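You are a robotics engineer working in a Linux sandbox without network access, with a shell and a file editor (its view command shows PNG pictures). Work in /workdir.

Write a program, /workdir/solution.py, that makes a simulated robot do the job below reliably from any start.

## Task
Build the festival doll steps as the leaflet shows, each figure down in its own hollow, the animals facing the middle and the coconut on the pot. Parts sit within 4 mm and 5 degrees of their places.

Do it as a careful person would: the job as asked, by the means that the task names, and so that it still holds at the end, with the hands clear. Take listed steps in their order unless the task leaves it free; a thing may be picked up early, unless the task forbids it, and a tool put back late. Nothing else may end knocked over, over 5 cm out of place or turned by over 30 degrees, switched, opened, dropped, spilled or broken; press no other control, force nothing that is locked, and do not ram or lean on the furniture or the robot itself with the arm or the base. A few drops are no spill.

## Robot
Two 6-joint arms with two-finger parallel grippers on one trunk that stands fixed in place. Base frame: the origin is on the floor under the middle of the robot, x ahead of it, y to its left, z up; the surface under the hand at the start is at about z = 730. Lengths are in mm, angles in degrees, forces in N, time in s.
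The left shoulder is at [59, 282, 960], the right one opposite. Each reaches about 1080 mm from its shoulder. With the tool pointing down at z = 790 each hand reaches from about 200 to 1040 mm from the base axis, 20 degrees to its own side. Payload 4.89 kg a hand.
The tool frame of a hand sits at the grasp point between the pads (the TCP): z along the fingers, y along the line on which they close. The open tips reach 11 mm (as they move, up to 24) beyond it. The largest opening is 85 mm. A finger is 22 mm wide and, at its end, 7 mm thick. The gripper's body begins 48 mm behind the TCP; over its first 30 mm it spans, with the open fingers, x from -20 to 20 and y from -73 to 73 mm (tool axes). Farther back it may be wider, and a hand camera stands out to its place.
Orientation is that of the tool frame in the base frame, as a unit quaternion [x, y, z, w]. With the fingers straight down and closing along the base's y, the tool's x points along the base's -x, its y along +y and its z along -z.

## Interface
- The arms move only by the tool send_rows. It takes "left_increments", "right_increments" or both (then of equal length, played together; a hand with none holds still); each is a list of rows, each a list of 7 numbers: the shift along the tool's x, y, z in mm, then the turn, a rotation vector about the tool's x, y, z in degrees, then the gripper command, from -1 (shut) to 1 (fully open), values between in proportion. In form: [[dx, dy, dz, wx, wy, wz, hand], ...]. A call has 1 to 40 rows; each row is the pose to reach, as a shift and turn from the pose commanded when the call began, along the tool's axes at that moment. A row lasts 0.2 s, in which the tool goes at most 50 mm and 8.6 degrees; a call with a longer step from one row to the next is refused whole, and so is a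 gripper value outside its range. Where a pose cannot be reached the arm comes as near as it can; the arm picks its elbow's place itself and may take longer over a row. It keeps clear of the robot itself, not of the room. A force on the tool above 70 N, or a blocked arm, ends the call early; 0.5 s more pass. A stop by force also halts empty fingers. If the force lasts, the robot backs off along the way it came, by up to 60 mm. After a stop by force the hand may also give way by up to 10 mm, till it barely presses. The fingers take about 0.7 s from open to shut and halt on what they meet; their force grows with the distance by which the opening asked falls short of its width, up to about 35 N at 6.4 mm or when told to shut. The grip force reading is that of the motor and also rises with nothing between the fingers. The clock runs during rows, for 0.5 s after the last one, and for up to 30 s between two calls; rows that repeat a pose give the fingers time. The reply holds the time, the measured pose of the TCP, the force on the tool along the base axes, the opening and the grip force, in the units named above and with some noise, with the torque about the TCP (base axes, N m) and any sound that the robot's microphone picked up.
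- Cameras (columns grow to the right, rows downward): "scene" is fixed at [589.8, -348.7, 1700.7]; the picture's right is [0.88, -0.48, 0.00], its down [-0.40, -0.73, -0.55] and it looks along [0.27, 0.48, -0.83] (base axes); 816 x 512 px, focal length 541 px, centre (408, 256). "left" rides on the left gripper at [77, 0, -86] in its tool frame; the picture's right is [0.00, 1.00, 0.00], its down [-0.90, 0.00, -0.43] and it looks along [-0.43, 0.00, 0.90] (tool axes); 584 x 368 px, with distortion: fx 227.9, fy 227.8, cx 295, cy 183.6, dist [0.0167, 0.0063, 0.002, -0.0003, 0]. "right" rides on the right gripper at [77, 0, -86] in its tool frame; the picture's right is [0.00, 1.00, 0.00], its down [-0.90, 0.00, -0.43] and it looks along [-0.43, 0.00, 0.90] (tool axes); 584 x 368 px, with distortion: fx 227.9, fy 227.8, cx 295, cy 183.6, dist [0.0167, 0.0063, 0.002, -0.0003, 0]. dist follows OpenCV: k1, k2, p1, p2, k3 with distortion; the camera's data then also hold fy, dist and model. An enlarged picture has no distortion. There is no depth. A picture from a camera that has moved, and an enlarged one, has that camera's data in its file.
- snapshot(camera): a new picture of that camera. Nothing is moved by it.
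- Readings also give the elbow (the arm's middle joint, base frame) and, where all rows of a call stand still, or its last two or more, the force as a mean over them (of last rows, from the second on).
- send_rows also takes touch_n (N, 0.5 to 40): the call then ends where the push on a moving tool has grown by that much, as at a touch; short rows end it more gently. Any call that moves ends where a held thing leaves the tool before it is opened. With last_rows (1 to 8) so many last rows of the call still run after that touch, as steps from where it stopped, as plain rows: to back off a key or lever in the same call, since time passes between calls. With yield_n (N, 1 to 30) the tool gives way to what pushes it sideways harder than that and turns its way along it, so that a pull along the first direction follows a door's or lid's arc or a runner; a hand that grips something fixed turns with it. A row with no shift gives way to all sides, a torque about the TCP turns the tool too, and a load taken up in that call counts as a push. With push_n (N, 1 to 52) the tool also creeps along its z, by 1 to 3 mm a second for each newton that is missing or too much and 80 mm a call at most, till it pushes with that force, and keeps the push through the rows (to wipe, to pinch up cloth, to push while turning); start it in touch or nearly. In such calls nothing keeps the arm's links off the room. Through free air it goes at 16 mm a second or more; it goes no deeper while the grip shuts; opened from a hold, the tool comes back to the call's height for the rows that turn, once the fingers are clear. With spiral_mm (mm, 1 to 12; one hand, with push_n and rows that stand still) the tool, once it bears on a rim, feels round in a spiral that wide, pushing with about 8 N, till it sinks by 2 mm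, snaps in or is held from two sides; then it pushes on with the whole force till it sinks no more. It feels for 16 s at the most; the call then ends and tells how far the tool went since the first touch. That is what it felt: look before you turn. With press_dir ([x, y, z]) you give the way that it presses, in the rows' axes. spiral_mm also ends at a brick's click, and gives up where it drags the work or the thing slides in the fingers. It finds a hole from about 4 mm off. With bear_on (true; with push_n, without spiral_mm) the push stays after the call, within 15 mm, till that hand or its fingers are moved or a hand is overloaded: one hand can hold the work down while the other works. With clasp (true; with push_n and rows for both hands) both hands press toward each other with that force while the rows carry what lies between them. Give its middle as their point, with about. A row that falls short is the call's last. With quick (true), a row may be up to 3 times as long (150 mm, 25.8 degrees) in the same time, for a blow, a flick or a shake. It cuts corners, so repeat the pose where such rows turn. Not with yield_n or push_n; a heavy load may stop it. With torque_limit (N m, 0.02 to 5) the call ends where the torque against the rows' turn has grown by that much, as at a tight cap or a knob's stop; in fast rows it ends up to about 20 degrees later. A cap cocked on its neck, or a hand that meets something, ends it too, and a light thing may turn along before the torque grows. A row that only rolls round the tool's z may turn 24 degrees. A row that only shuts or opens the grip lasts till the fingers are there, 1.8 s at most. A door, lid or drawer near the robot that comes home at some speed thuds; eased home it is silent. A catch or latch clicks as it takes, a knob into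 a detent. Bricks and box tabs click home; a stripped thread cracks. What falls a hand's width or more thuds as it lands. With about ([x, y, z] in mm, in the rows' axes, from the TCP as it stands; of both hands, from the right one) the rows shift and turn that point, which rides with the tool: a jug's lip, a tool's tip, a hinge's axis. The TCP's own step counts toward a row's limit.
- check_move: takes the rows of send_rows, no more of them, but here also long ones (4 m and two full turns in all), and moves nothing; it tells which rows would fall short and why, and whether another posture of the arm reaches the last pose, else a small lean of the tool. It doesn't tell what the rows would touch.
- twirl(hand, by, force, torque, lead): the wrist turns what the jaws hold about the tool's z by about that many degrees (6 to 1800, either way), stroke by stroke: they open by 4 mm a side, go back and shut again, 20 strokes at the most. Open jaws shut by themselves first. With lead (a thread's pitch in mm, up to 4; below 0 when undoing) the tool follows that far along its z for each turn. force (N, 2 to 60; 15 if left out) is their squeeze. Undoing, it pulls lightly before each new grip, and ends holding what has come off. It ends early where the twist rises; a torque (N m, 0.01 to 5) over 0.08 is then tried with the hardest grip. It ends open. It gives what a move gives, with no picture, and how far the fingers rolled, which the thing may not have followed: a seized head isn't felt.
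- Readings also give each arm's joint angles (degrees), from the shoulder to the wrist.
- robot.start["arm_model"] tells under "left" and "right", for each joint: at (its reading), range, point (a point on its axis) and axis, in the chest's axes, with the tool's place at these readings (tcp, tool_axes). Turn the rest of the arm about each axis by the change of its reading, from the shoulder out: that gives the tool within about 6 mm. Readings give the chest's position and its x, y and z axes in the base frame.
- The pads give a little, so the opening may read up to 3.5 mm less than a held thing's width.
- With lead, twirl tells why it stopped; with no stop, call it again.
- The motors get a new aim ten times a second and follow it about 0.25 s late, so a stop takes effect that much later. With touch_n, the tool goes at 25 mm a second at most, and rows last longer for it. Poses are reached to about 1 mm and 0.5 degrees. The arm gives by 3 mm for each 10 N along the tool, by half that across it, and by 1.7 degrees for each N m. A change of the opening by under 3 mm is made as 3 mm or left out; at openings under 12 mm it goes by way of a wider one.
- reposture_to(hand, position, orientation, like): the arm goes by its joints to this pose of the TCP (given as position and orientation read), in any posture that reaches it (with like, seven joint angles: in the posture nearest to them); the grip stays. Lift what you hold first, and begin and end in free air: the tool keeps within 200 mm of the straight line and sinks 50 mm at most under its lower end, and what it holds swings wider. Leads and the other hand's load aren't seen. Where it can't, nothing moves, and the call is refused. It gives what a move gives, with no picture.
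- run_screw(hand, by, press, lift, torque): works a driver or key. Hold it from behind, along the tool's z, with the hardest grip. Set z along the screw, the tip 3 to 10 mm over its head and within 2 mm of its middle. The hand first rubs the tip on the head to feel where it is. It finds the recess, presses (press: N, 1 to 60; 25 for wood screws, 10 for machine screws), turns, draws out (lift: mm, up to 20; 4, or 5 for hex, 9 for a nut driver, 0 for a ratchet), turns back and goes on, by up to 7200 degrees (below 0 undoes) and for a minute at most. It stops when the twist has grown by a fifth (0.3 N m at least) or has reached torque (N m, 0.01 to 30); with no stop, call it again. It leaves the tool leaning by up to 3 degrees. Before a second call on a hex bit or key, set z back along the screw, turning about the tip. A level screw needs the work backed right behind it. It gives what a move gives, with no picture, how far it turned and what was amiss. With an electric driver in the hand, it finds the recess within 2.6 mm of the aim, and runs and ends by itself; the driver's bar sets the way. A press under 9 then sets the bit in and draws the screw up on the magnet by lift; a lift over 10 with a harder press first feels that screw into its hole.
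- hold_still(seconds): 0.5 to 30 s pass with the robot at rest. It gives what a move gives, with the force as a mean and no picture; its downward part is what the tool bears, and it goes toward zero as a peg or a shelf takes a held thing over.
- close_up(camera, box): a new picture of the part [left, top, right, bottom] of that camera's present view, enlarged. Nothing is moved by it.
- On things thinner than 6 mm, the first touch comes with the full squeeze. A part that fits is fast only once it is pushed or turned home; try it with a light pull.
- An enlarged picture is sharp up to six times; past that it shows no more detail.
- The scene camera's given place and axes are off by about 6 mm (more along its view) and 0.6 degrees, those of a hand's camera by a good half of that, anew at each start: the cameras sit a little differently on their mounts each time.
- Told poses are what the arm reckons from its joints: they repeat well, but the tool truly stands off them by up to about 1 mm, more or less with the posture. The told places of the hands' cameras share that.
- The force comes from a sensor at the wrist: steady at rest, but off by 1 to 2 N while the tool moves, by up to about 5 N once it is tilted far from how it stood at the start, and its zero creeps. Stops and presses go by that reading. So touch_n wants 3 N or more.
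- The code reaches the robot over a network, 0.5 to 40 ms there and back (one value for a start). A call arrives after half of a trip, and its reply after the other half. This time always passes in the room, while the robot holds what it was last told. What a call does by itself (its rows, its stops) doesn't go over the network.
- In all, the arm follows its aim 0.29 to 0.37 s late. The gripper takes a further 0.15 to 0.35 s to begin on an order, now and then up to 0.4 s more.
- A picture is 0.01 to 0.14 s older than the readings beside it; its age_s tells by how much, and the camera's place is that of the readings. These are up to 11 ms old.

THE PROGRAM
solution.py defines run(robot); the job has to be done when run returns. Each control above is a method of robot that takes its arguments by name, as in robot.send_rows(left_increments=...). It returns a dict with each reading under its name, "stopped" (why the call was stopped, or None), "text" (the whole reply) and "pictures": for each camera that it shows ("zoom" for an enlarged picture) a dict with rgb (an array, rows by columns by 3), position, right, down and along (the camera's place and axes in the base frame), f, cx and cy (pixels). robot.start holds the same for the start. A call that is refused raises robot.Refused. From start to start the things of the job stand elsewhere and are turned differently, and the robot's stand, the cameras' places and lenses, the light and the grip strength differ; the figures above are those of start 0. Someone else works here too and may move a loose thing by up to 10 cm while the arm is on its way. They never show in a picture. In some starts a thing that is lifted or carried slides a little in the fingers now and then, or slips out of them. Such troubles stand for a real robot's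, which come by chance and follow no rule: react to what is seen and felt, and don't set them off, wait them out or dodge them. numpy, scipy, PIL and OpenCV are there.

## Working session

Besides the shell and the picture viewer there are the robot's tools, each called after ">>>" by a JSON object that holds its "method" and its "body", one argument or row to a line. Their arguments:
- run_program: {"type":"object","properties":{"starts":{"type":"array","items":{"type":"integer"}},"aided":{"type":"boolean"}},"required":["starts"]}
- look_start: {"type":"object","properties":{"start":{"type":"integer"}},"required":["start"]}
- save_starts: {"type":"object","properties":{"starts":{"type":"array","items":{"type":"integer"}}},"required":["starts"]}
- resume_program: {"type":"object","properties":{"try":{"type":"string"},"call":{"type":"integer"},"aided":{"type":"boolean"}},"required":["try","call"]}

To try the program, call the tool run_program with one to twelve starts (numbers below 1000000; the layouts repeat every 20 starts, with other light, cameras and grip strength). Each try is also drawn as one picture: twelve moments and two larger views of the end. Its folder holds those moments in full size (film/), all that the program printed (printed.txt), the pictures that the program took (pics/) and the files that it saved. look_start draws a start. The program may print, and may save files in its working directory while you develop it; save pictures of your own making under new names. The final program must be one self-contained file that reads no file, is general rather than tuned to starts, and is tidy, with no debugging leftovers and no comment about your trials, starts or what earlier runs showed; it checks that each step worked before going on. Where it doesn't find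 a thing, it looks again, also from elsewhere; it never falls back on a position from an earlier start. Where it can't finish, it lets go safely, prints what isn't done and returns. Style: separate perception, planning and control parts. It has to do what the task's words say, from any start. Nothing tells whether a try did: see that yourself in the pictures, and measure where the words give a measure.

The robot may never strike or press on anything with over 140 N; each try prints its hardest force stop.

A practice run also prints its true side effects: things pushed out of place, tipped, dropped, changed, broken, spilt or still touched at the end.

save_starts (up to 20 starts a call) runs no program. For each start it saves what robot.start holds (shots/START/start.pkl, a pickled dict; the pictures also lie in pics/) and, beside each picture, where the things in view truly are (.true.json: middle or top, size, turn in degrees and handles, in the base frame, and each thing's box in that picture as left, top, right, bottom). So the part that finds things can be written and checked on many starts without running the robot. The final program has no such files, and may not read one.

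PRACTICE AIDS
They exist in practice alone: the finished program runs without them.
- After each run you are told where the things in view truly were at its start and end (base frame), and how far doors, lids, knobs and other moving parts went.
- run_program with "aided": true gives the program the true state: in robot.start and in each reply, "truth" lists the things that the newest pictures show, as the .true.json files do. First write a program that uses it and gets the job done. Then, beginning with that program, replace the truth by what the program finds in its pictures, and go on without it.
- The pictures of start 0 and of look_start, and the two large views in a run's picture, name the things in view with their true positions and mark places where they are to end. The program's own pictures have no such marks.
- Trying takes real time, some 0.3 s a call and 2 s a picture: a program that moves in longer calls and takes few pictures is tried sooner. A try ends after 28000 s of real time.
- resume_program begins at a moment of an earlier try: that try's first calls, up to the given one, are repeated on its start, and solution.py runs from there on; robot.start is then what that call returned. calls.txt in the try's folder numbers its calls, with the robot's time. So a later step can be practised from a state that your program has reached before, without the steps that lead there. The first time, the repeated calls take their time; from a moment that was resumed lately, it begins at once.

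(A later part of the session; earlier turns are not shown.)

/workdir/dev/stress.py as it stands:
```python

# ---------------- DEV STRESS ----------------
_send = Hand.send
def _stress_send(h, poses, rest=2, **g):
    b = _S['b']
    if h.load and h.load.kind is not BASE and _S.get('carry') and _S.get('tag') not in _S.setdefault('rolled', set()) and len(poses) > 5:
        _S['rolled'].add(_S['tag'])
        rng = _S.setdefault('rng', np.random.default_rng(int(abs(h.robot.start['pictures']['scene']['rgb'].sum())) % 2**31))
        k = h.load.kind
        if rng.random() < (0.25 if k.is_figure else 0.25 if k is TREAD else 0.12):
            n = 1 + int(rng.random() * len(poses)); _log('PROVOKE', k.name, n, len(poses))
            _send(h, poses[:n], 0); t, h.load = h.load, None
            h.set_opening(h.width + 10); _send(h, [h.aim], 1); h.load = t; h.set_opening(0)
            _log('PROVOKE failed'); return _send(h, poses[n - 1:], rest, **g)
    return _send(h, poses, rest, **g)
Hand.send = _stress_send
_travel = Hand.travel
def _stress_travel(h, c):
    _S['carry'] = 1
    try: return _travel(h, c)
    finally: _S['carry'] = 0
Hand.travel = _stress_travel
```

>>> {"method": "run_program", "body": {
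  "starts": [70,71,72,73,74,75,76,77,78,79],
  "aided": false
}}

```text
start 70: the program ran to its end; ended at 1165 s after 441 calls; force stops 0; side effects: none; picture: runs/024_start70/film.png
truly, at the start (base frame, mm): grooved stand base middle [852.0, 221.0, 739.0], turned -95.0 degrees; stepped side middle [901.0, 504.0, 805.0], turned -92.0 degrees; stepped side middle [940.0, 503.0, 805.0], turned -92.0 degrees; patterned apron middle [862.0, 506.0, 752.0], turned -92.0 degrees; painted arch middle [969.0, -119.0, 795.0], turned -97.0 degrees; stand tread middle [664.0, 513.0, 743.0], turned -92.0 degrees; stand tread middle [738.0, 510.0, 743.0], turned -92.0 degrees; stand tread middle [812.0, 508.0, 743.0], turned -92.0 degrees; toy parrot middle [877.0, -107.0, 764.0], turned -7.0 degrees; toy pot middle [698.0, -145.0, 756.0], turned -97.0 degrees; toy parrot middle [803.0, 23.0, 764.0], turned -7.0 degrees; toy elephant middle [773.0, -215.0, 761.0], turned 173.0 degrees; toy tower middle [887.0, -48.0, 767.0], turned -97.0 degrees; toy elephant middle [719.0, 34.0, 761.0], turned 173.0 degrees; toy cow middle [792.0, -96.0, 765.0], turned -7.0 degrees; toy drum middle [713.0, -26.0, 761.0], turned -97.0 degrees
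truly, at the end (base frame, mm): grooved stand base middle [827.0, 223.0, 739.0], turned -95.0 degrees; stepped side middle [860.0, 318.0, 802.0], turned -5.0 degrees; stepped side middle [842.0, 123.0, 802.0], turned -5.0 degrees; patterned apron middle [774.0, 227.0, 763.0], turned -95.0 degrees; painted arch middle [925.0, 213.0, 889.0], turned -95.0 degrees; stand tread middle [788.0, 226.0, 783.0], turned -95.0 degrees; stand tread middle [840.0, 221.0, 823.0], turned -95.0 degrees; stand tread middle [892.0, 216.0, 863.0], turned -95.0 degrees; toy parrot middle [898.0, 278.0, 889.0], turned -95.0 degrees; toy pot middle [891.0, 216.0, 881.0], turned -128.0 degrees; toy parrot middle [885.0, 154.0, 889.0], turned 87.0 degrees; toy elephant middle [835.0, 163.0, 846.0], turned 83.0 degrees; toy tower middle [841.0, 221.0, 852.0], turned -96.0 degrees; toy elephant middle [846.0, 279.0, 846.0], turned -94.0 degrees; toy cow middle [793.0, 284.0, 810.0], turned -95.0 degrees; toy drum middle [789.0, 226.0, 806.0], turned -90.0 degrees
middle tread: the tread slipped out of the fingers
left parrot: the parrot has slid too far in the fingers
right elephant: the elephant slipped out of the fingers
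right elephant: the elephant has slid too far in the fingers
basket: the basket slipped out of the fingers
The doll steps are built.
sim 1165 cpu 428 wall 4918 calls 441 pics 183 MB 384

start 71: the program ran to its end; ended at 845 s after 343 calls; force stops 0; side effects: none; picture: runs/024_start71/film.png
truly, at the start (base frame, mm): grooved stand base middle [830.0, 226.0, 739.0], turned -91.0 degrees; stepped side middle [903.0, 540.0, 805.0], turned -95.0 degrees; stepped side middle [942.0, 537.0, 805.0], turned -95.0 degrees; patterned apron middle [864.0, 543.0, 752.0], turned -95.0 degrees; painted arch middle [968.0, -84.0, 795.0], turned -83.0 degrees; stand tread middle [667.0, 560.0, 743.0], turned -95.0 degrees; stand tread middle [740.0, 554.0, 743.0], turned -95.0 degrees; stand tread middle [814.0, 547.0, 743.0], turned -95.0 degrees; toy parrot middle [877.0, -94.0, 764.0], turned 7.0 degrees; toy pot middle [712.0, -174.0, 756.0], turned -83.0 degrees; toy parrot middle [774.0, 15.0, 764.0], turned 7.0 degrees; toy elephant middle [801.0, -224.0, 761.0], turned -173.0 degrees; toy tower middle [872.0, -34.0, 767.0], turned -83.0 degrees; toy elephant middle [689.0, 5.0, 761.0], turned -173.0 degrees; toy cow middle [791.0, -104.0, 765.0], turned 7.0 degrees; toy drum middle [698.0, -54.0, 761.0], turned -83.0 degrees
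truly, at the end (base frame, mm): grooved stand base middle [796.0, 227.0, 739.0], turned -91.0 degrees; stepped side middle [822.0, 325.0, 802.0], turned -1.0 degrees; stepped side middle [819.0, 129.0, 802.0], turned -1.0 degrees; patterned apron middle [743.0, 227.0, 763.0], turned -91.0 degrees; painted arch middle [894.0, 225.0, 889.0], turned -90.0 degrees; stand tread middle [757.0, 227.0, 783.0], turned -91.0 degrees; stand tread middle [810.0, 226.0, 823.0], turned -91.0 degrees; stand tread middle [861.0, 226.0, 863.0], turned -91.0 degrees; toy parrot middle [861.0, 164.0, 889.0], turned 89.0 degrees; toy pot middle [861.0, 226.0, 881.0], turned -64.0 degrees; toy parrot middle [862.0, 288.0, 889.0], turned -92.0 degrees; toy elephant middle [808.0, 168.0, 846.0], turned 87.0 degrees; toy tower middle [810.0, 226.0, 852.0], turned -91.0 degrees; toy elephant middle [811.0, 284.0, 846.0], turned -90.0 degrees; toy cow middle [757.0, 285.0, 810.0], turned -90.0 degrees; toy drum middle [757.0, 227.0, 806.0], turned -85.0 degrees
top tread: the tread is not where it was
The doll steps are built.
sim 845 cpu 286 wall 3559 calls 343 pics 140 MB 358

start 72: the program ran to its end; ended at 1207 s after 430 calls; force stops 0; side effects: none; picture: runs/024_start72/film.png
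truly, at the start (base frame, mm): grooved stand base middle [808.0, 237.0, 739.0], turned -93.0 degrees; stepped side middle [902.0, 522.0, 805.0], turned -91.0 degrees; stepped side middle [941.0, 522.0, 805.0], turned -91.0 degrees; patterned apron middle [863.0, 523.0, 752.0], turned -91.0 degrees; painted arch middle [963.0, -86.0, 795.0], turned -89.0 degrees; stand tread middle [665.0, 525.0, 743.0], turned -91.0 degrees; stand tread middle [739.0, 524.0, 743.0], turned -91.0 degrees; stand tread middle [813.0, 523.0, 743.0], turned -91.0 degrees; toy parrot middle [871.0, -87.0, 764.0], turned 1.0 degrees; toy pot middle [699.0, -150.0, 756.0], turned -89.0 degrees; toy parrot middle [779.0, 31.0, 764.0], turned 1.0 degrees; toy elephant middle [783.0, -209.0, 761.0], turned -179.0 degrees; toy tower middle [872.0, -27.0, 767.0], turned -89.0 degrees; toy elephant middle [694.0, 30.0, 761.0], turned -179.0 degrees; toy cow middle [785.0, -89.0, 765.0], turned 1.0 degrees; toy drum middle [697.0, -30.0, 761.0], turned -89.0 degrees
truly, at the end (base frame, mm): grooved stand base middle [808.0, 236.0, 739.0], turned -93.0 degrees; stepped side middle [838.0, 333.0, 802.0], turned -3.0 degrees; stepped side middle [828.0, 137.0, 802.0], turned -3.0 degrees; patterned apron middle [756.0, 239.0, 763.0], turned -93.0 degrees; painted arch middle [907.0, 232.0, 889.0], turned -93.0 degrees; stand tread middle [770.0, 238.0, 783.0], turned -93.0 degrees; stand tread middle [822.0, 235.0, 823.0], turned -93.0 degrees; stand tread middle [873.0, 233.0, 863.0], turned 87.0 degrees; toy parrot middle [869.0, 171.0, 889.0], turned 89.0 degrees; toy pot middle [873.0, 233.0, 881.0], turned -74.0 degrees; toy parrot middle [877.0, 296.0, 889.0], turned -94.0 degrees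; toy elephant middle [825.0, 294.0, 846.0], turned -92.0 degrees; toy tower middle [822.0, 236.0, 852.0], turned -93.0 degrees; toy elephant middle [819.0, 177.0, 846.0], turned 85.0 degrees; toy cow middle [773.0, 296.0, 810.0], turned -93.0 degrees; toy drum middle [770.0, 239.0, 806.0], turned -93.0 degrees
arch: the arch does not sit right
middle tread: the tread slipped out of the fingers
top tread: the tread is not where it was
left parrot: the parrot is not where it was
The doll steps are built.
sim 1207 cpu 510 wall 5420 calls 430 pics 177 MB 378

start 73: the program ran to its end; ended at 971 s after 385 calls; force stops 0; side effects: none; picture: runs/024_start73/film.png
truly, at the start (base frame, mm): grooved stand base middle [833.0, 224.0, 739.0], turned -94.0 degrees; stepped side middle [901.0, 520.0, 805.0], turned -89.0 degrees; stepped side middle [940.0, 521.0, 805.0], turned -89.0 degrees; patterned apron middle [862.0, 519.0, 752.0], turned -89.0 degrees; painted arch middle [968.0, -77.0, 795.0], turned -87.0 degrees; stand tread middle [664.0, 514.0, 743.0], turned -89.0 degrees; stand tread middle [738.0, 516.0, 743.0], turned -89.0 degrees; stand tread middle [812.0, 517.0, 743.0], turned -89.0 degrees; toy parrot middle [876.0, -82.0, 764.0], turned 3.0 degrees; toy pot middle [707.0, -152.0, 756.0], turned -87.0 degrees; toy parrot middle [779.0, 33.0, 764.0], turned 3.0 degrees; toy elephant middle [793.0, -207.0, 761.0], turned -177.0 degrees; toy tower middle [875.0, -22.0, 767.0], turned -87.0 degrees; toy elephant middle [695.0, 28.0, 761.0], turned -177.0 degrees; toy cow middle [790.0, -87.0, 765.0], turned 3.0 degrees; toy drum middle [700.0, -32.0, 761.0], turned -87.0 degrees
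truly, at the end (base frame, mm): grooved stand base middle [819.0, 225.0, 739.0], turned -94.0 degrees; stepped side middle [850.0, 321.0, 802.0], turned -4.0 degrees; stepped side middle [835.0, 126.0, 802.0], turned -4.0 degrees; patterned apron middle [766.0, 229.0, 763.0], turned -94.0 degrees; painted arch middle [916.0, 218.0, 889.0], turned -94.0 degrees; stand tread middle [780.0, 229.0, 783.0], turned -94.0 degrees; stand tread middle [831.0, 225.0, 823.0], turned -94.0 degrees; stand tread middle [883.0, 221.0, 863.0], turned -94.0 degrees; toy parrot middle [887.0, 282.0, 889.0], turned -96.0 degrees; toy pot middle [883.0, 221.0, 881.0], turned -61.0 degrees; toy parrot middle [878.0, 158.0, 889.0], turned 87.0 degrees; toy elephant middle [835.0, 282.0, 846.0], turned -93.0 degrees; toy tower middle [831.0, 225.0, 852.0], turned -94.0 degrees; toy elephant middle [827.0, 167.0, 846.0], turned 83.0 degrees; toy cow middle [775.0, 171.0, 810.0], turned 88.0 degrees; toy drum middle [780.0, 228.0, 806.0], turned -88.0 degrees
right side: the left arm was held up on its way
right side: the left arm was held up on its way
middle tread: the tread slipped out of the fingers
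right parrot: the parrot does not sit right
The doll steps are built.
sim 971 cpu 342 wall 4214 calls 385 pics 156 MB 363

start 74: the program ran to its end; ended at 939 s after 390 calls; force stops 0; side effects: none; picture: runs/024_start74/film.png
truly, at the start (base frame, mm): grooved stand base middle [840.0, 220.0, 739.0], turned -90.0 degrees; stepped side middle [923.0, 500.0, 805.0], turned -88.0 degrees; stepped side middle [962.0, 502.0, 805.0], turned -88.0 degrees; patterned apron middle [884.0, 499.0, 752.0], turned -88.0 degrees; painted arch middle [946.0, -78.0, 795.0], turned -92.0 degrees; stand tread middle [686.0, 493.0, 743.0], turned -88.0 degrees; stand tread middle [760.0, 495.0, 743.0], turned -88.0 degrees; stand tread middle [834.0, 498.0, 743.0], turned -88.0 degrees; toy parrot middle [854.0, -75.0, 764.0], turned -2.0 degrees; toy pot middle [680.0, -130.0, 756.0], turned -92.0 degrees; toy parrot middle [768.0, 48.0, 764.0], turned -2.0 degrees; toy elephant middle [761.0, -192.0, 761.0], turned 178.0 degrees; toy tower middle [858.0, -15.0, 767.0], turned -92.0 degrees; toy elephant middle [683.0, 50.0, 761.0], turned 178.0 degrees; toy cow middle [769.0, -72.0, 765.0], turned -2.0 degrees; toy drum middle [683.0, -10.0, 761.0], turned -92.0 degrees
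truly, at the end (base frame, mm): grooved stand base middle [839.0, 220.0, 739.0], turned -90.0 degrees; stepped side middle [864.0, 318.0, 802.0], turned 0.0 degrees; stepped side middle [863.0, 122.0, 802.0], turned 0.0 degrees; patterned apron middle [786.0, 219.0, 763.0], turned -90.0 degrees; painted arch middle [938.0, 220.0, 889.0], turned -90.0 degrees; stand tread middle [801.0, 220.0, 783.0], turned -90.0 degrees; stand tread middle [904.0, 219.0, 863.0], turned -90.0 degrees; stand tread middle [853.0, 220.0, 823.0], turned -90.0 degrees; toy parrot middle [904.0, 280.0, 889.0], turned -90.0 degrees; toy pot middle [905.0, 219.0, 881.0], turned -94.0 degrees; toy parrot middle [904.0, 157.0, 889.0], turned 91.0 degrees; toy elephant middle [852.0, 162.0, 846.0], turned 89.0 degrees; toy tower middle [853.0, 220.0, 852.0], turned -90.0 degrees; toy elephant middle [853.0, 278.0, 846.0], turned -89.0 degrees; toy cow middle [802.0, 277.0, 810.0], turned -90.0 degrees; toy drum middle [802.0, 220.0, 806.0], turned -98.0 degrees
middle tread: the tread slipped out of the fingers
middle tread: the right arm was held up on its way
basket: the basket does not sit right
left lamp: the lamp is not where it was
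The doll steps are built.
sim 938 cpu 328 wall 4161 calls 390 pics 162 MB 378

start 75: the program ran to its end; ended at 787 s after 332 calls; force stops 0; side effects: none; picture: runs/024_start75/film.png
truly, at the start (base frame, mm): grooved stand base middle [840.0, 217.0, 739.0], turned -94.0 degrees; stepped side middle [908.0, 523.0, 805.0], turned -85.0 degrees; stepped side middle [947.0, 526.0, 805.0], turned -85.0 degrees; patterned apron middle [869.0, 519.0, 752.0], turned -85.0 degrees; painted arch middle [951.0, -107.0, 795.0], turned -94.0 degrees; stand tread middle [672.0, 501.0, 743.0], turned -85.0 degrees; stand tread middle [746.0, 508.0, 743.0], turned -85.0 degrees; stand tread middle [819.0, 515.0, 743.0], turned -85.0 degrees; toy parrot middle [859.0, -101.0, 764.0], turned -4.0 degrees; toy pot middle [683.0, -151.0, 756.0], turned -94.0 degrees; toy parrot middle [777.0, 24.0, 764.0], turned -4.0 degrees; toy elephant middle [762.0, -216.0, 761.0], turned 176.0 degrees; toy tower middle [865.0, -42.0, 767.0], turned -94.0 degrees; toy elephant middle [692.0, 29.0, 761.0], turned 176.0 degrees; toy cow middle [773.0, -96.0, 765.0], turned -4.0 degrees; toy drum middle [690.0, -31.0, 761.0], turned -94.0 degrees
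truly, at the end (base frame, mm): grooved stand base middle [824.0, 217.0, 739.0], turned -94.0 degrees; stepped side middle [855.0, 313.0, 802.0], turned -4.0 degrees; stepped side middle [842.0, 117.0, 802.0], turned -4.0 degrees; patterned apron middle [771.0, 220.0, 763.0], turned -94.0 degrees; painted arch middle [922.0, 210.0, 889.0], turned -94.0 degrees; stand tread middle [786.0, 219.0, 783.0], turned -94.0 degrees; stand tread middle [837.0, 216.0, 823.0], turned -94.0 degrees; stand tread middle [889.0, 213.0, 863.0], turned -94.0 degrees; toy parrot middle [894.0, 274.0, 889.0], turned -93.0 degrees; toy pot middle [889.0, 212.0, 881.0], turned -95.0 degrees; toy parrot middle [884.0, 150.0, 889.0], turned 88.0 degrees; toy elephant middle [834.0, 157.0, 846.0], turned 84.0 degrees; toy tower middle [838.0, 216.0, 852.0], turned -94.0 degrees; toy elephant middle [841.0, 273.0, 846.0], turned -93.0 degrees; toy cow middle [789.0, 277.0, 810.0], turned -94.0 degrees; toy drum middle [786.0, 219.0, 806.0], turned -94.0 degrees
The doll steps are built.
sim 787 cpu 257 wall 3411 calls 332 pics 136 MB 309

start 76: the program ran to its end; ended at 840 s after 334 calls; force stops 0; side effects: none; picture: runs/024_start76/film.png
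truly, at the start (base frame, mm): grooved stand base middle [816.0, 224.0, 739.0], turned -91.0 degrees; stepped side middle [909.0, 516.0, 805.0], turned -96.0 degrees; stepped side middle [948.0, 512.0, 805.0], turned -96.0 degrees; patterned apron middle [870.0, 520.0, 752.0], turned -96.0 degrees; painted arch middle [990.0, -68.0, 795.0], turned -83.0 degrees; stand tread middle [673.0, 540.0, 743.0], turned -96.0 degrees; stand tread middle [747.0, 533.0, 743.0], turned -96.0 degrees; stand tread middle [821.0, 525.0, 743.0], turned -96.0 degrees; toy parrot middle [899.0, -79.0, 764.0], turned 7.0 degrees; toy pot middle [734.0, -159.0, 756.0], turned -83.0 degrees; toy parrot middle [795.0, 29.0, 764.0], turned 7.0 degrees; toy elephant middle [824.0, -209.0, 761.0], turned -173.0 degrees; toy tower middle [893.0, -19.0, 767.0], turned -83.0 degrees; toy elephant middle [711.0, 19.0, 761.0], turned -173.0 degrees; toy cow middle [813.0, -90.0, 765.0], turned 7.0 degrees; toy drum middle [720.0, -40.0, 761.0], turned -83.0 degrees
truly, at the end (base frame, mm): grooved stand base middle [782.0, 226.0, 739.0], turned -91.0 degrees; stepped side middle [809.0, 324.0, 802.0], turned -1.0 degrees; stepped side middle [805.0, 128.0, 802.0], turned -1.0 degrees; patterned apron middle [730.0, 226.0, 763.0], turned -91.0 degrees; painted arch middle [881.0, 224.0, 889.0], turned -91.0 degrees; stand tread middle [744.0, 227.0, 783.0], turned -91.0 degrees; stand tread middle [848.0, 224.0, 863.0], turned -91.0 degrees; stand tread middle [796.0, 226.0, 823.0], turned -91.0 degrees; toy parrot middle [849.0, 287.0, 889.0], turned -91.0 degrees; toy pot middle [847.0, 224.0, 881.0], turned -70.0 degrees; toy parrot middle [847.0, 161.0, 889.0], turned 89.0 degrees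; toy elephant middle [797.0, 284.0, 846.0], turned -89.0 degrees; toy tower middle [796.0, 226.0, 852.0], turned -92.0 degrees; toy elephant middle [795.0, 168.0, 846.0], turned 87.0 degrees; toy cow middle [742.0, 169.0, 810.0], turned 89.0 degrees; toy drum middle [745.0, 226.0, 806.0], turned -90.0 degrees
The doll steps are built.
sim 840 cpu 301 wall 3974 calls 334 pics 137 MB 314

start 77: the program ran to its end; ended at 1084 s after 442 calls; force stops 0; side effects: none; picture: runs/024_start77/film.png
truly, at the start (base frame, mm): grooved stand base middle [840.0, 220.0, 739.0], turned -90.0 degrees; stepped side middle [918.0, 498.0, 805.0], turned -92.0 degrees; stepped side middle [957.0, 497.0, 805.0], turned -92.0 degrees; patterned apron middle [879.0, 500.0, 752.0], turned -92.0 degrees; painted arch middle [952.0, -96.0, 795.0], turned -95.0 degrees; stand tread middle [681.0, 505.0, 743.0], turned -92.0 degrees; stand tread middle [755.0, 503.0, 743.0], turned -92.0 degrees; stand tread middle [829.0, 501.0, 743.0], turned -92.0 degrees; toy parrot middle [860.0, -88.0, 764.0], turned -5.0 degrees; toy pot middle [682.0, -132.0, 756.0], turned -95.0 degrees; toy parrot middle [781.0, 40.0, 764.0], turned -5.0 degrees; toy elephant middle [760.0, -199.0, 761.0], turned 175.0 degrees; toy tower middle [868.0, -28.0, 767.0], turned -95.0 degrees; toy elephant middle [697.0, 47.0, 761.0], turned 175.0 degrees; toy cow middle [775.0, -80.0, 765.0], turned -5.0 degrees; toy drum middle [693.0, -12.0, 761.0], turned -95.0 degrees
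truly, at the end (base frame, mm): grooved stand base middle [842.0, 220.0, 739.0], turned -91.0 degrees; stepped side middle [868.0, 318.0, 802.0], turned -1.0 degrees; stepped side middle [865.0, 122.0, 802.0], turned -1.0 degrees; patterned apron middle [789.0, 220.0, 763.0], turned -91.0 degrees; painted arch middle [941.0, 219.0, 889.0], turned -91.0 degrees; stand tread middle [804.0, 221.0, 783.0], turned -91.0 degrees; stand tread middle [856.0, 219.0, 823.0], turned -91.0 degrees; stand tread middle [907.0, 219.0, 863.0], turned -91.0 degrees; toy parrot middle [908.0, 280.0, 889.0], turned -90.0 degrees; toy pot middle [907.0, 219.0, 881.0], turned -121.0 degrees; toy parrot middle [905.0, 157.0, 889.0], turned 91.0 degrees; toy elephant middle [856.0, 277.0, 846.0], turned -89.0 degrees; toy tower middle [855.0, 220.0, 852.0], turned -90.0 degrees; toy elephant middle [855.0, 161.0, 846.0], turned 88.0 degrees; toy cow middle [804.0, 278.0, 810.0], turned -91.0 degrees; toy drum middle [804.0, 220.0, 806.0], turned -83.0 degrees
left side: the side does not go into its place
arch: the arch does not sit right
arch: the arch is not where it was
arch: the arch does not sit right
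arch: the arch does not sit right
middle tread: the tread was not gripped
The doll steps are built.
sim 1084 cpu 399 wall 4704 calls 442 pics 180 MB 357

start 78: the program ran to its end; ended at 875 s after 359 calls; force stops 0; side effects: none; picture: runs/024_start78/film.png
truly, at the start (base frame, mm): grooved stand base middle [832.0, 209.0, 739.0], turned -87.0 degrees; stepped side middle [929.0, 495.0, 805.0], turned -90.0 degrees; stepped side middle [968.0, 495.0, 805.0], turned -90.0 degrees; patterned apron middle [890.0, 496.0, 752.0], turned -90.0 degrees; painted arch middle [958.0, -109.0, 795.0], turned -93.0 degrees; stand tread middle [692.0, 497.0, 743.0], turned -90.0 degrees; stand tread middle [766.0, 496.0, 743.0], turned -90.0 degrees; stand tread middle [840.0, 496.0, 743.0], turned -90.0 degrees; toy parrot middle [866.0, -104.0, 764.0], turned -3.0 degrees; toy pot middle [690.0, -154.0, 756.0], turned -93.0 degrees; toy parrot middle [783.0, 21.0, 764.0], turned -3.0 degrees; toy elephant middle [770.0, -218.0, 761.0], turned 177.0 degrees; toy tower middle [872.0, -44.0, 767.0], turned -93.0 degrees; toy elephant middle [699.0, 26.0, 761.0], turned 177.0 degrees; toy cow middle [780.0, -99.0, 765.0], turned -3.0 degrees; toy drum middle [697.0, -34.0, 761.0], turned -93.0 degrees
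truly, at the end (base frame, mm): grooved stand base middle [832.0, 209.0, 739.0], turned -87.0 degrees; stepped side middle [851.0, 309.0, 802.0], turned 3.0 degrees; stepped side middle [862.0, 113.0, 802.0], turned 3.0 degrees; patterned apron middle [780.0, 206.0, 763.0], turned -87.0 degrees; painted arch middle [931.0, 215.0, 889.0], turned -87.0 degrees; stand tread middle [794.0, 207.0, 783.0], turned -87.0 degrees; stand tread middle [845.0, 210.0, 823.0], turned -87.0 degrees; stand tread middle [897.0, 212.0, 863.0], turned -87.0 degrees; toy parrot middle [894.0, 274.0, 889.0], turned -89.0 degrees; toy pot middle [896.0, 213.0, 881.0], turned -123.0 degrees; toy parrot middle [900.0, 151.0, 889.0], turned 95.0 degrees; toy elephant middle [848.0, 152.0, 846.0], turned 92.0 degrees; toy tower middle [846.0, 210.0, 852.0], turned -87.0 degrees; toy elephant middle [842.0, 268.0, 846.0], turned -86.0 degrees; toy cow middle [790.0, 264.0, 810.0], turned -86.0 degrees; toy drum middle [794.0, 206.0, 806.0], turned -102.0 degrees
tower: the cow is not where it was
The doll steps are built.
sim 875 cpu 297 wall 3751 calls 359 pics 150 MB 380

start 79: the program ran to its end; ended at 869 s after 356 calls; force stops 0; side effects: none; picture: runs/024_start79/film.png
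truly, at the start (base frame, mm): grooved stand base middle [831.0, 233.0, 739.0], turned -88.0 degrees; stepped side middle [915.0, 519.0, 805.0], turned -89.0 degrees; stepped side middle [954.0, 519.0, 805.0], turned -89.0 degrees; patterned apron middle [876.0, 518.0, 752.0], turned -89.0 degrees; painted arch middle [965.0, -69.0, 795.0], turned -89.0 degrees; stand tread middle [678.0, 513.0, 743.0], turned -89.0 degrees; stand tread middle [752.0, 515.0, 743.0], turned -89.0 degrees; stand tread middle [826.0, 516.0, 743.0], turned -89.0 degrees; toy parrot middle [873.0, -71.0, 764.0], turned 1.0 degrees; toy pot middle [701.0, -134.0, 756.0], turned -89.0 degrees; toy parrot middle [781.0, 47.0, 764.0], turned 1.0 degrees; toy elephant middle [786.0, -193.0, 761.0], turned -179.0 degrees; toy tower middle [874.0, -11.0, 767.0], turned -89.0 degrees; toy elephant middle [696.0, 46.0, 761.0], turned -179.0 degrees; toy cow middle [787.0, -73.0, 765.0], turned 1.0 degrees; toy drum middle [699.0, -14.0, 761.0], turned -89.0 degrees
truly, at the end (base frame, mm): grooved stand base middle [831.0, 233.0, 739.0], turned -88.0 degrees; stepped side middle [852.0, 331.0, 802.0], turned 2.0 degrees; stepped side middle [859.0, 135.0, 802.0], turned 2.0 degrees; patterned apron middle [779.0, 231.0, 763.0], turned -88.0 degrees; painted arch middle [930.0, 235.0, 889.0], turned -88.0 degrees; stand tread middle [792.0, 231.0, 783.0], turned -88.0 degrees; stand tread middle [896.0, 234.0, 863.0], turned -88.0 degrees; stand tread middle [844.0, 233.0, 823.0], turned -88.0 degrees; toy parrot middle [898.0, 173.0, 889.0], turned 94.0 degrees; toy pot middle [896.0, 235.0, 881.0], turned -86.0 degrees; toy parrot middle [895.0, 296.0, 889.0], turned -90.0 degrees;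 toy elephant middle [845.0, 175.0, 846.0], turned 90.0 degrees; toy tower middle [844.0, 233.0, 852.0], turned -89.0 degrees; toy elephant middle [843.0, 291.0, 846.0], turned -88.0 degrees; toy cow middle [790.0, 289.0, 810.0], turned -88.0 degrees; toy drum middle [793.0, 232.0, 806.0], turned -88.0 degrees
right side: the side is not where it was
The doll steps are built.
sim 869 cpu 295 wall 3881 calls 356 pics 144 MB 356
```

```bash
cd /workdir; python3 dev/st.py 024 | cut -c1-520; ls runs/024_start70 runs/024_start70/film; python3 -c "
from PIL import Image; import glob
print(Image.open('runs/024_start70/film.png').size,[(f[-14:],Image.open(f).size) for f in sorted(glob.glob('runs/024_start70/film/*'))[-3:]])"
```

```text
024_start70 @Rlamp middle_tread:c129:!tread_slipped_out_of_fingers Lparrot:c193:!parrot_has_slid_too_far_in_fingers Lparrot:SD Lparrot:m2(3mm 5d) Lparrot:m3(1mm 0d) Rparrot:m1(4mm 2d) Rparrot:m2(3mm 2d) Relephant:c279:!elephant_slipped_out_of_fingers Relephant:c308:!elephant_has_slid_too_far_in_finge Relephant:SD Relephant:m2(1mm 2d) basket:c369:!basket_slipped_out_of_fingers c379:[base]
024_start71 @Rlamp top_tread:c134:!tread_is_not_where_it_was
024_start72 @Rlamp arch:c83:!arch_does_not_sit_right arch:m2(2mm 0d) arch:m3(5mm 3d) middle_tread:c143:!tread_slipped_out_of_fingers top_tread:c175:!tread_is_not_where_it_was c180:[base] c180:[tread] c182:[base] c182:[tread] c185:[base] c185:[tread] c190:[base] top_tread:HO Lparrot:c239:!parrot_is_not_where_it_was c249:[base] drum:m2(1mm 1d)
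024_start73 @Rlamp Rside:c68:!left_arm_was_held_up_on_its_way Rside:c69:!left_arm_was_held_up_on_its_way Rside:m1(16mm 1d) Rside:m2(1mm 0d) middle_tread:c136:!tread_slipped_out_of_fingers Lparrot:m2(1mm 1d) Rparrot:c222:!parrot_does_not_sit_right Rparrot:m2(1mm 1d) Rcow:m1(3mm 1d) Rcow:m2(2mm 0d) Rlamp:m2(1mm 0d)
024_start74 @Rlamp Rside:m1(4mm 3d) arch:HO middle_tread:c129:!tread_slipped_out_of_fingers middle_tread:c130:!right_arm_was_held_up_on_its_way Rparrot:m1(5mm 1d) Rparrot:m2(3mm 2d) basket:m1(2mm 5d) basket:c317:!basket_does_not_sit_right basket:m2(1mm 1d) Llamp:c331:!lamp_is_not_where_it_was
024_start75 @Rlamp Rparrot:m1(3mm 2d) Rparrot:m2(2mm 1d)
024_start76 @Rlamp Lside:m2(1mm 1d) Rside:m2(2mm 1d)
024_start77 @Rlamp Lside:m2(3mm 1d) Lside:m3(4mm 0d) Lside:m4(1mm 1d) Lside:c65:!side_does_not_go_into_its_place Lside:m5(1mm 0d) Lside:m6(4mm 4d) arch:HO arch:m1(4mm 3d) arch:c119:!arch_does_not_sit_right arch:c121:!arch_is_not_where_it_was arch:m2(3mm 3d) arch:c151:!arch_does_not_sit_right arch:m3(2mm 1d) arch:c165:!arch_does_not_sit_right arch:m4(4mm 3d) low_tread:m1(5mm 1d) middle_tread:c217:!tread_was_not_gripped c222:[base] Lparrot:m1(2mm 4d) Rparrot:m1(3mm 1d) Rparrot:m2(1mm 1d)
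024_start78 @Rlamp Rside:m2(3mm 1d) arch:HO apron:m1(13mm 1d) tower:c214:!cow_is_not_where_it_was c225:[base]
024_start79 @Rlamp Rside:c56:!side_is_not_where_it_was Rparrot:SD basket:m2(2mm 2d)
runs/024_start70:
calls.txt
film
film.png
log.txt
ov
pics
printed.txt
solution.py

runs/024_start70/film:
00_0s.png
01_34s.png
02_110s.png
03_147s.png
04_189s.png
05_244s.png
06_365s.png
07_463s.png
08_577s.png
09_717s.png
10_1012s.png
11_1165s.png
(1280, 1000) [('lm/09_717s.png', (640, 400)), ('m/10_1012s.png', (640, 400)), ('m/11_1165s.png', (640, 400))]
```

```bash
cd /workdir && ls runs | tail -25 && python3 dev/st.py 024 | cut -c1-400
```

```text
018_start59
019_start43
020_start43
021_start43
022_start43
023_start60
023_start61
023_start62
023_start63
023_start64
023_start65
023_start66
023_start67
023_start68
023_start69
024_start70
024_start71
024_start72
024_start73
024_start74
024_start75
024_start76
024_start77
024_start78
024_start79
024_start70 @Rlamp middle_tread:c129:!tread_slipped_out_of_fingers Lparrot:c193:!parrot_has_slid_too_far_in_fingers Lparrot:SD Lparrot:m2(3mm 5d) Lparrot:m3(1mm 0d) Rparrot:m1(4mm 2d) Rparrot:m2(3mm 2d) Relephant:c279:!elephant_slipped_out_of_fingers Relephant:c308:!elephant_has_slid_too_far_in_finge Relephant:SD Relephant:m2(1mm 2d) basket:c369:!basket_slipped_out_of_fingers c379:[base]
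024_start71 @Rlamp top_tread:c134:!tread_is_not_where_it_was
024_start72 @Rlamp arch:c83:!arch_does_not_sit_right arch:m2(2mm 0d) arch:m3(5mm 3d) middle_tread:c143:!tread_slipped_out_of_fingers top_tread:c175:!tread_is_not_where_it_was c180:[base] c180:[tread] c182:[base] c182:[tread] c185:[base] c185:[tread] c190:[base] top_tread:HO Lparrot:c239:!parrot_is_not_where_it_was c249:[base] drum:m2(1mm 1d)
024_start73 @Rlamp Rside:c68:!left_arm_was_held_up_on_its_way Rside:c69:!left_arm_was_held_up_on_its_way Rside:m1(16mm 1d) Rside:m2(1mm 0d) middle_tread:c136:!tread_slipped_out_of_fingers Lparrot:m2(1mm 1d) Rparrot:c222:!parrot_does_not_sit_right Rparrot:m2(1mm 1d) Rcow:m1(3mm 1d) Rcow:m2(2mm 0d) Rlamp:m2(1mm 0d)
024_start74 @Rlamp Rside:m1(4mm 3d) arch:HO middle_tread:c129:!tread_slipped_out_of_fingers middle_tread:c130:!right_arm_was_held_up_on_its_way Rparrot:m1(5mm 1d) Rparrot:m2(3mm 2d) basket:m1(2mm 5d) basket:c317:!basket_does_not_sit_right basket:m2(1mm 1d) Llamp:c331:!lamp_is_not_where_it_was
024_start75 @Rlamp Rparrot:m1(3mm 2d) Rparrot:m2(2mm 1d)
024_start76 @Rlamp Lside:m2(1mm 1d) Rside:m2(2mm 1d)
024_start77 @Rlamp Lside:m2(3mm 1d) Lside:m3(4mm 0d) Lside:m4(1mm 1d) Lside:c65:!side_does_not_go_into_its_place Lside:m5(1mm 0d) Lside:m6(4mm 4d) arch:HO arch:m1(4mm 3d) arch:c119:!arch_does_not_sit_right arch:c121:!arch_is_not_where_it_was arch:m2(3mm 3d) arch:c151:!arch_does_not_sit_right arch:m3(2mm 1d) arch:c165:!arch_does_not_sit_right arch:m4(4mm 3d) low_tread:m1(5mm 1d) middle_tread:c217:!
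024_start78 @Rlamp Rside:m2(3mm 1d) arch:HO apron:m1(13mm 1d) tower:c214:!cow_is_not_where_it_was c225:[base]
024_start79 @Rlamp Rside:c56:!side_is_not_where_it_was Rparrot:SD basket:m2(2mm 2d)
```

```bash
cd /workdir && ls runs/024_start70 runs/024_start70/film && wc -l src/*.py && cat dev/mk.sh
```

```text
runs/024_start70:
calls.txt
film
film.png
log.txt
ov
pics
printed.txt
solution.py

runs/024_start70/film:
00_0s.png
01_34s.png
02_110s.png
03_147s.png
04_189s.png
05_244s.png
06_365s.png
07_463s.png
08_577s.png
09_717s.png
10_1012s.png
11_1165s.png
   250 src/a_geometry.py
   323 src/b_models.py
   113 src/c_body.py
   348 src/d_vision.py
   380 src/e_world.py
   427 src/f_planning.py
   113 src/g_control.py
   392 src/h_job.py
  2346 total
#!/bin/sh
cd /workdir; cat src/*.py > solution.py; [ "$1" = final ] || cat dev/hook.py >> solution.py; [ "$1" = stress ] && cat dev/stress.py >> solution.py; python3 -c "exec(open('solution.py').read())"
```

```bash
cd /workdir && python3 - <<'E'
from PIL import Image
import glob
im=Image.open('runs/024_start70/film.png'); print(im.size)
E
cat dev/mont.py
```

```text
(1280, 1000)
import cv2,numpy as np,sys
def mont(files,cols,out,scale=1.0):
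    ims=[cv2.imread(f) if isinstance(f,str) else f for f in files]
    h,w=ims[0].shape[:2]; w=int(w*scale);h=int(h*scale)
    ims=[cv2.resize(i,(w,h),interpolation=cv2.INTER_AREA if scale<1 else cv2.INTER_CUBIC) for i in ims]
    while len(ims)%cols: ims.append(np.zeros_like(ims[0]))
    cv2.imwrite(out,np.vstack([np.hstack(ims[i:i+cols]) for i in range(0,len(ims),cols)]))
if __name__=='__main__':
    mont(sys.argv[4:],int(sys.argv[2]),sys.argv[1],float(sys.argv[3]))
```

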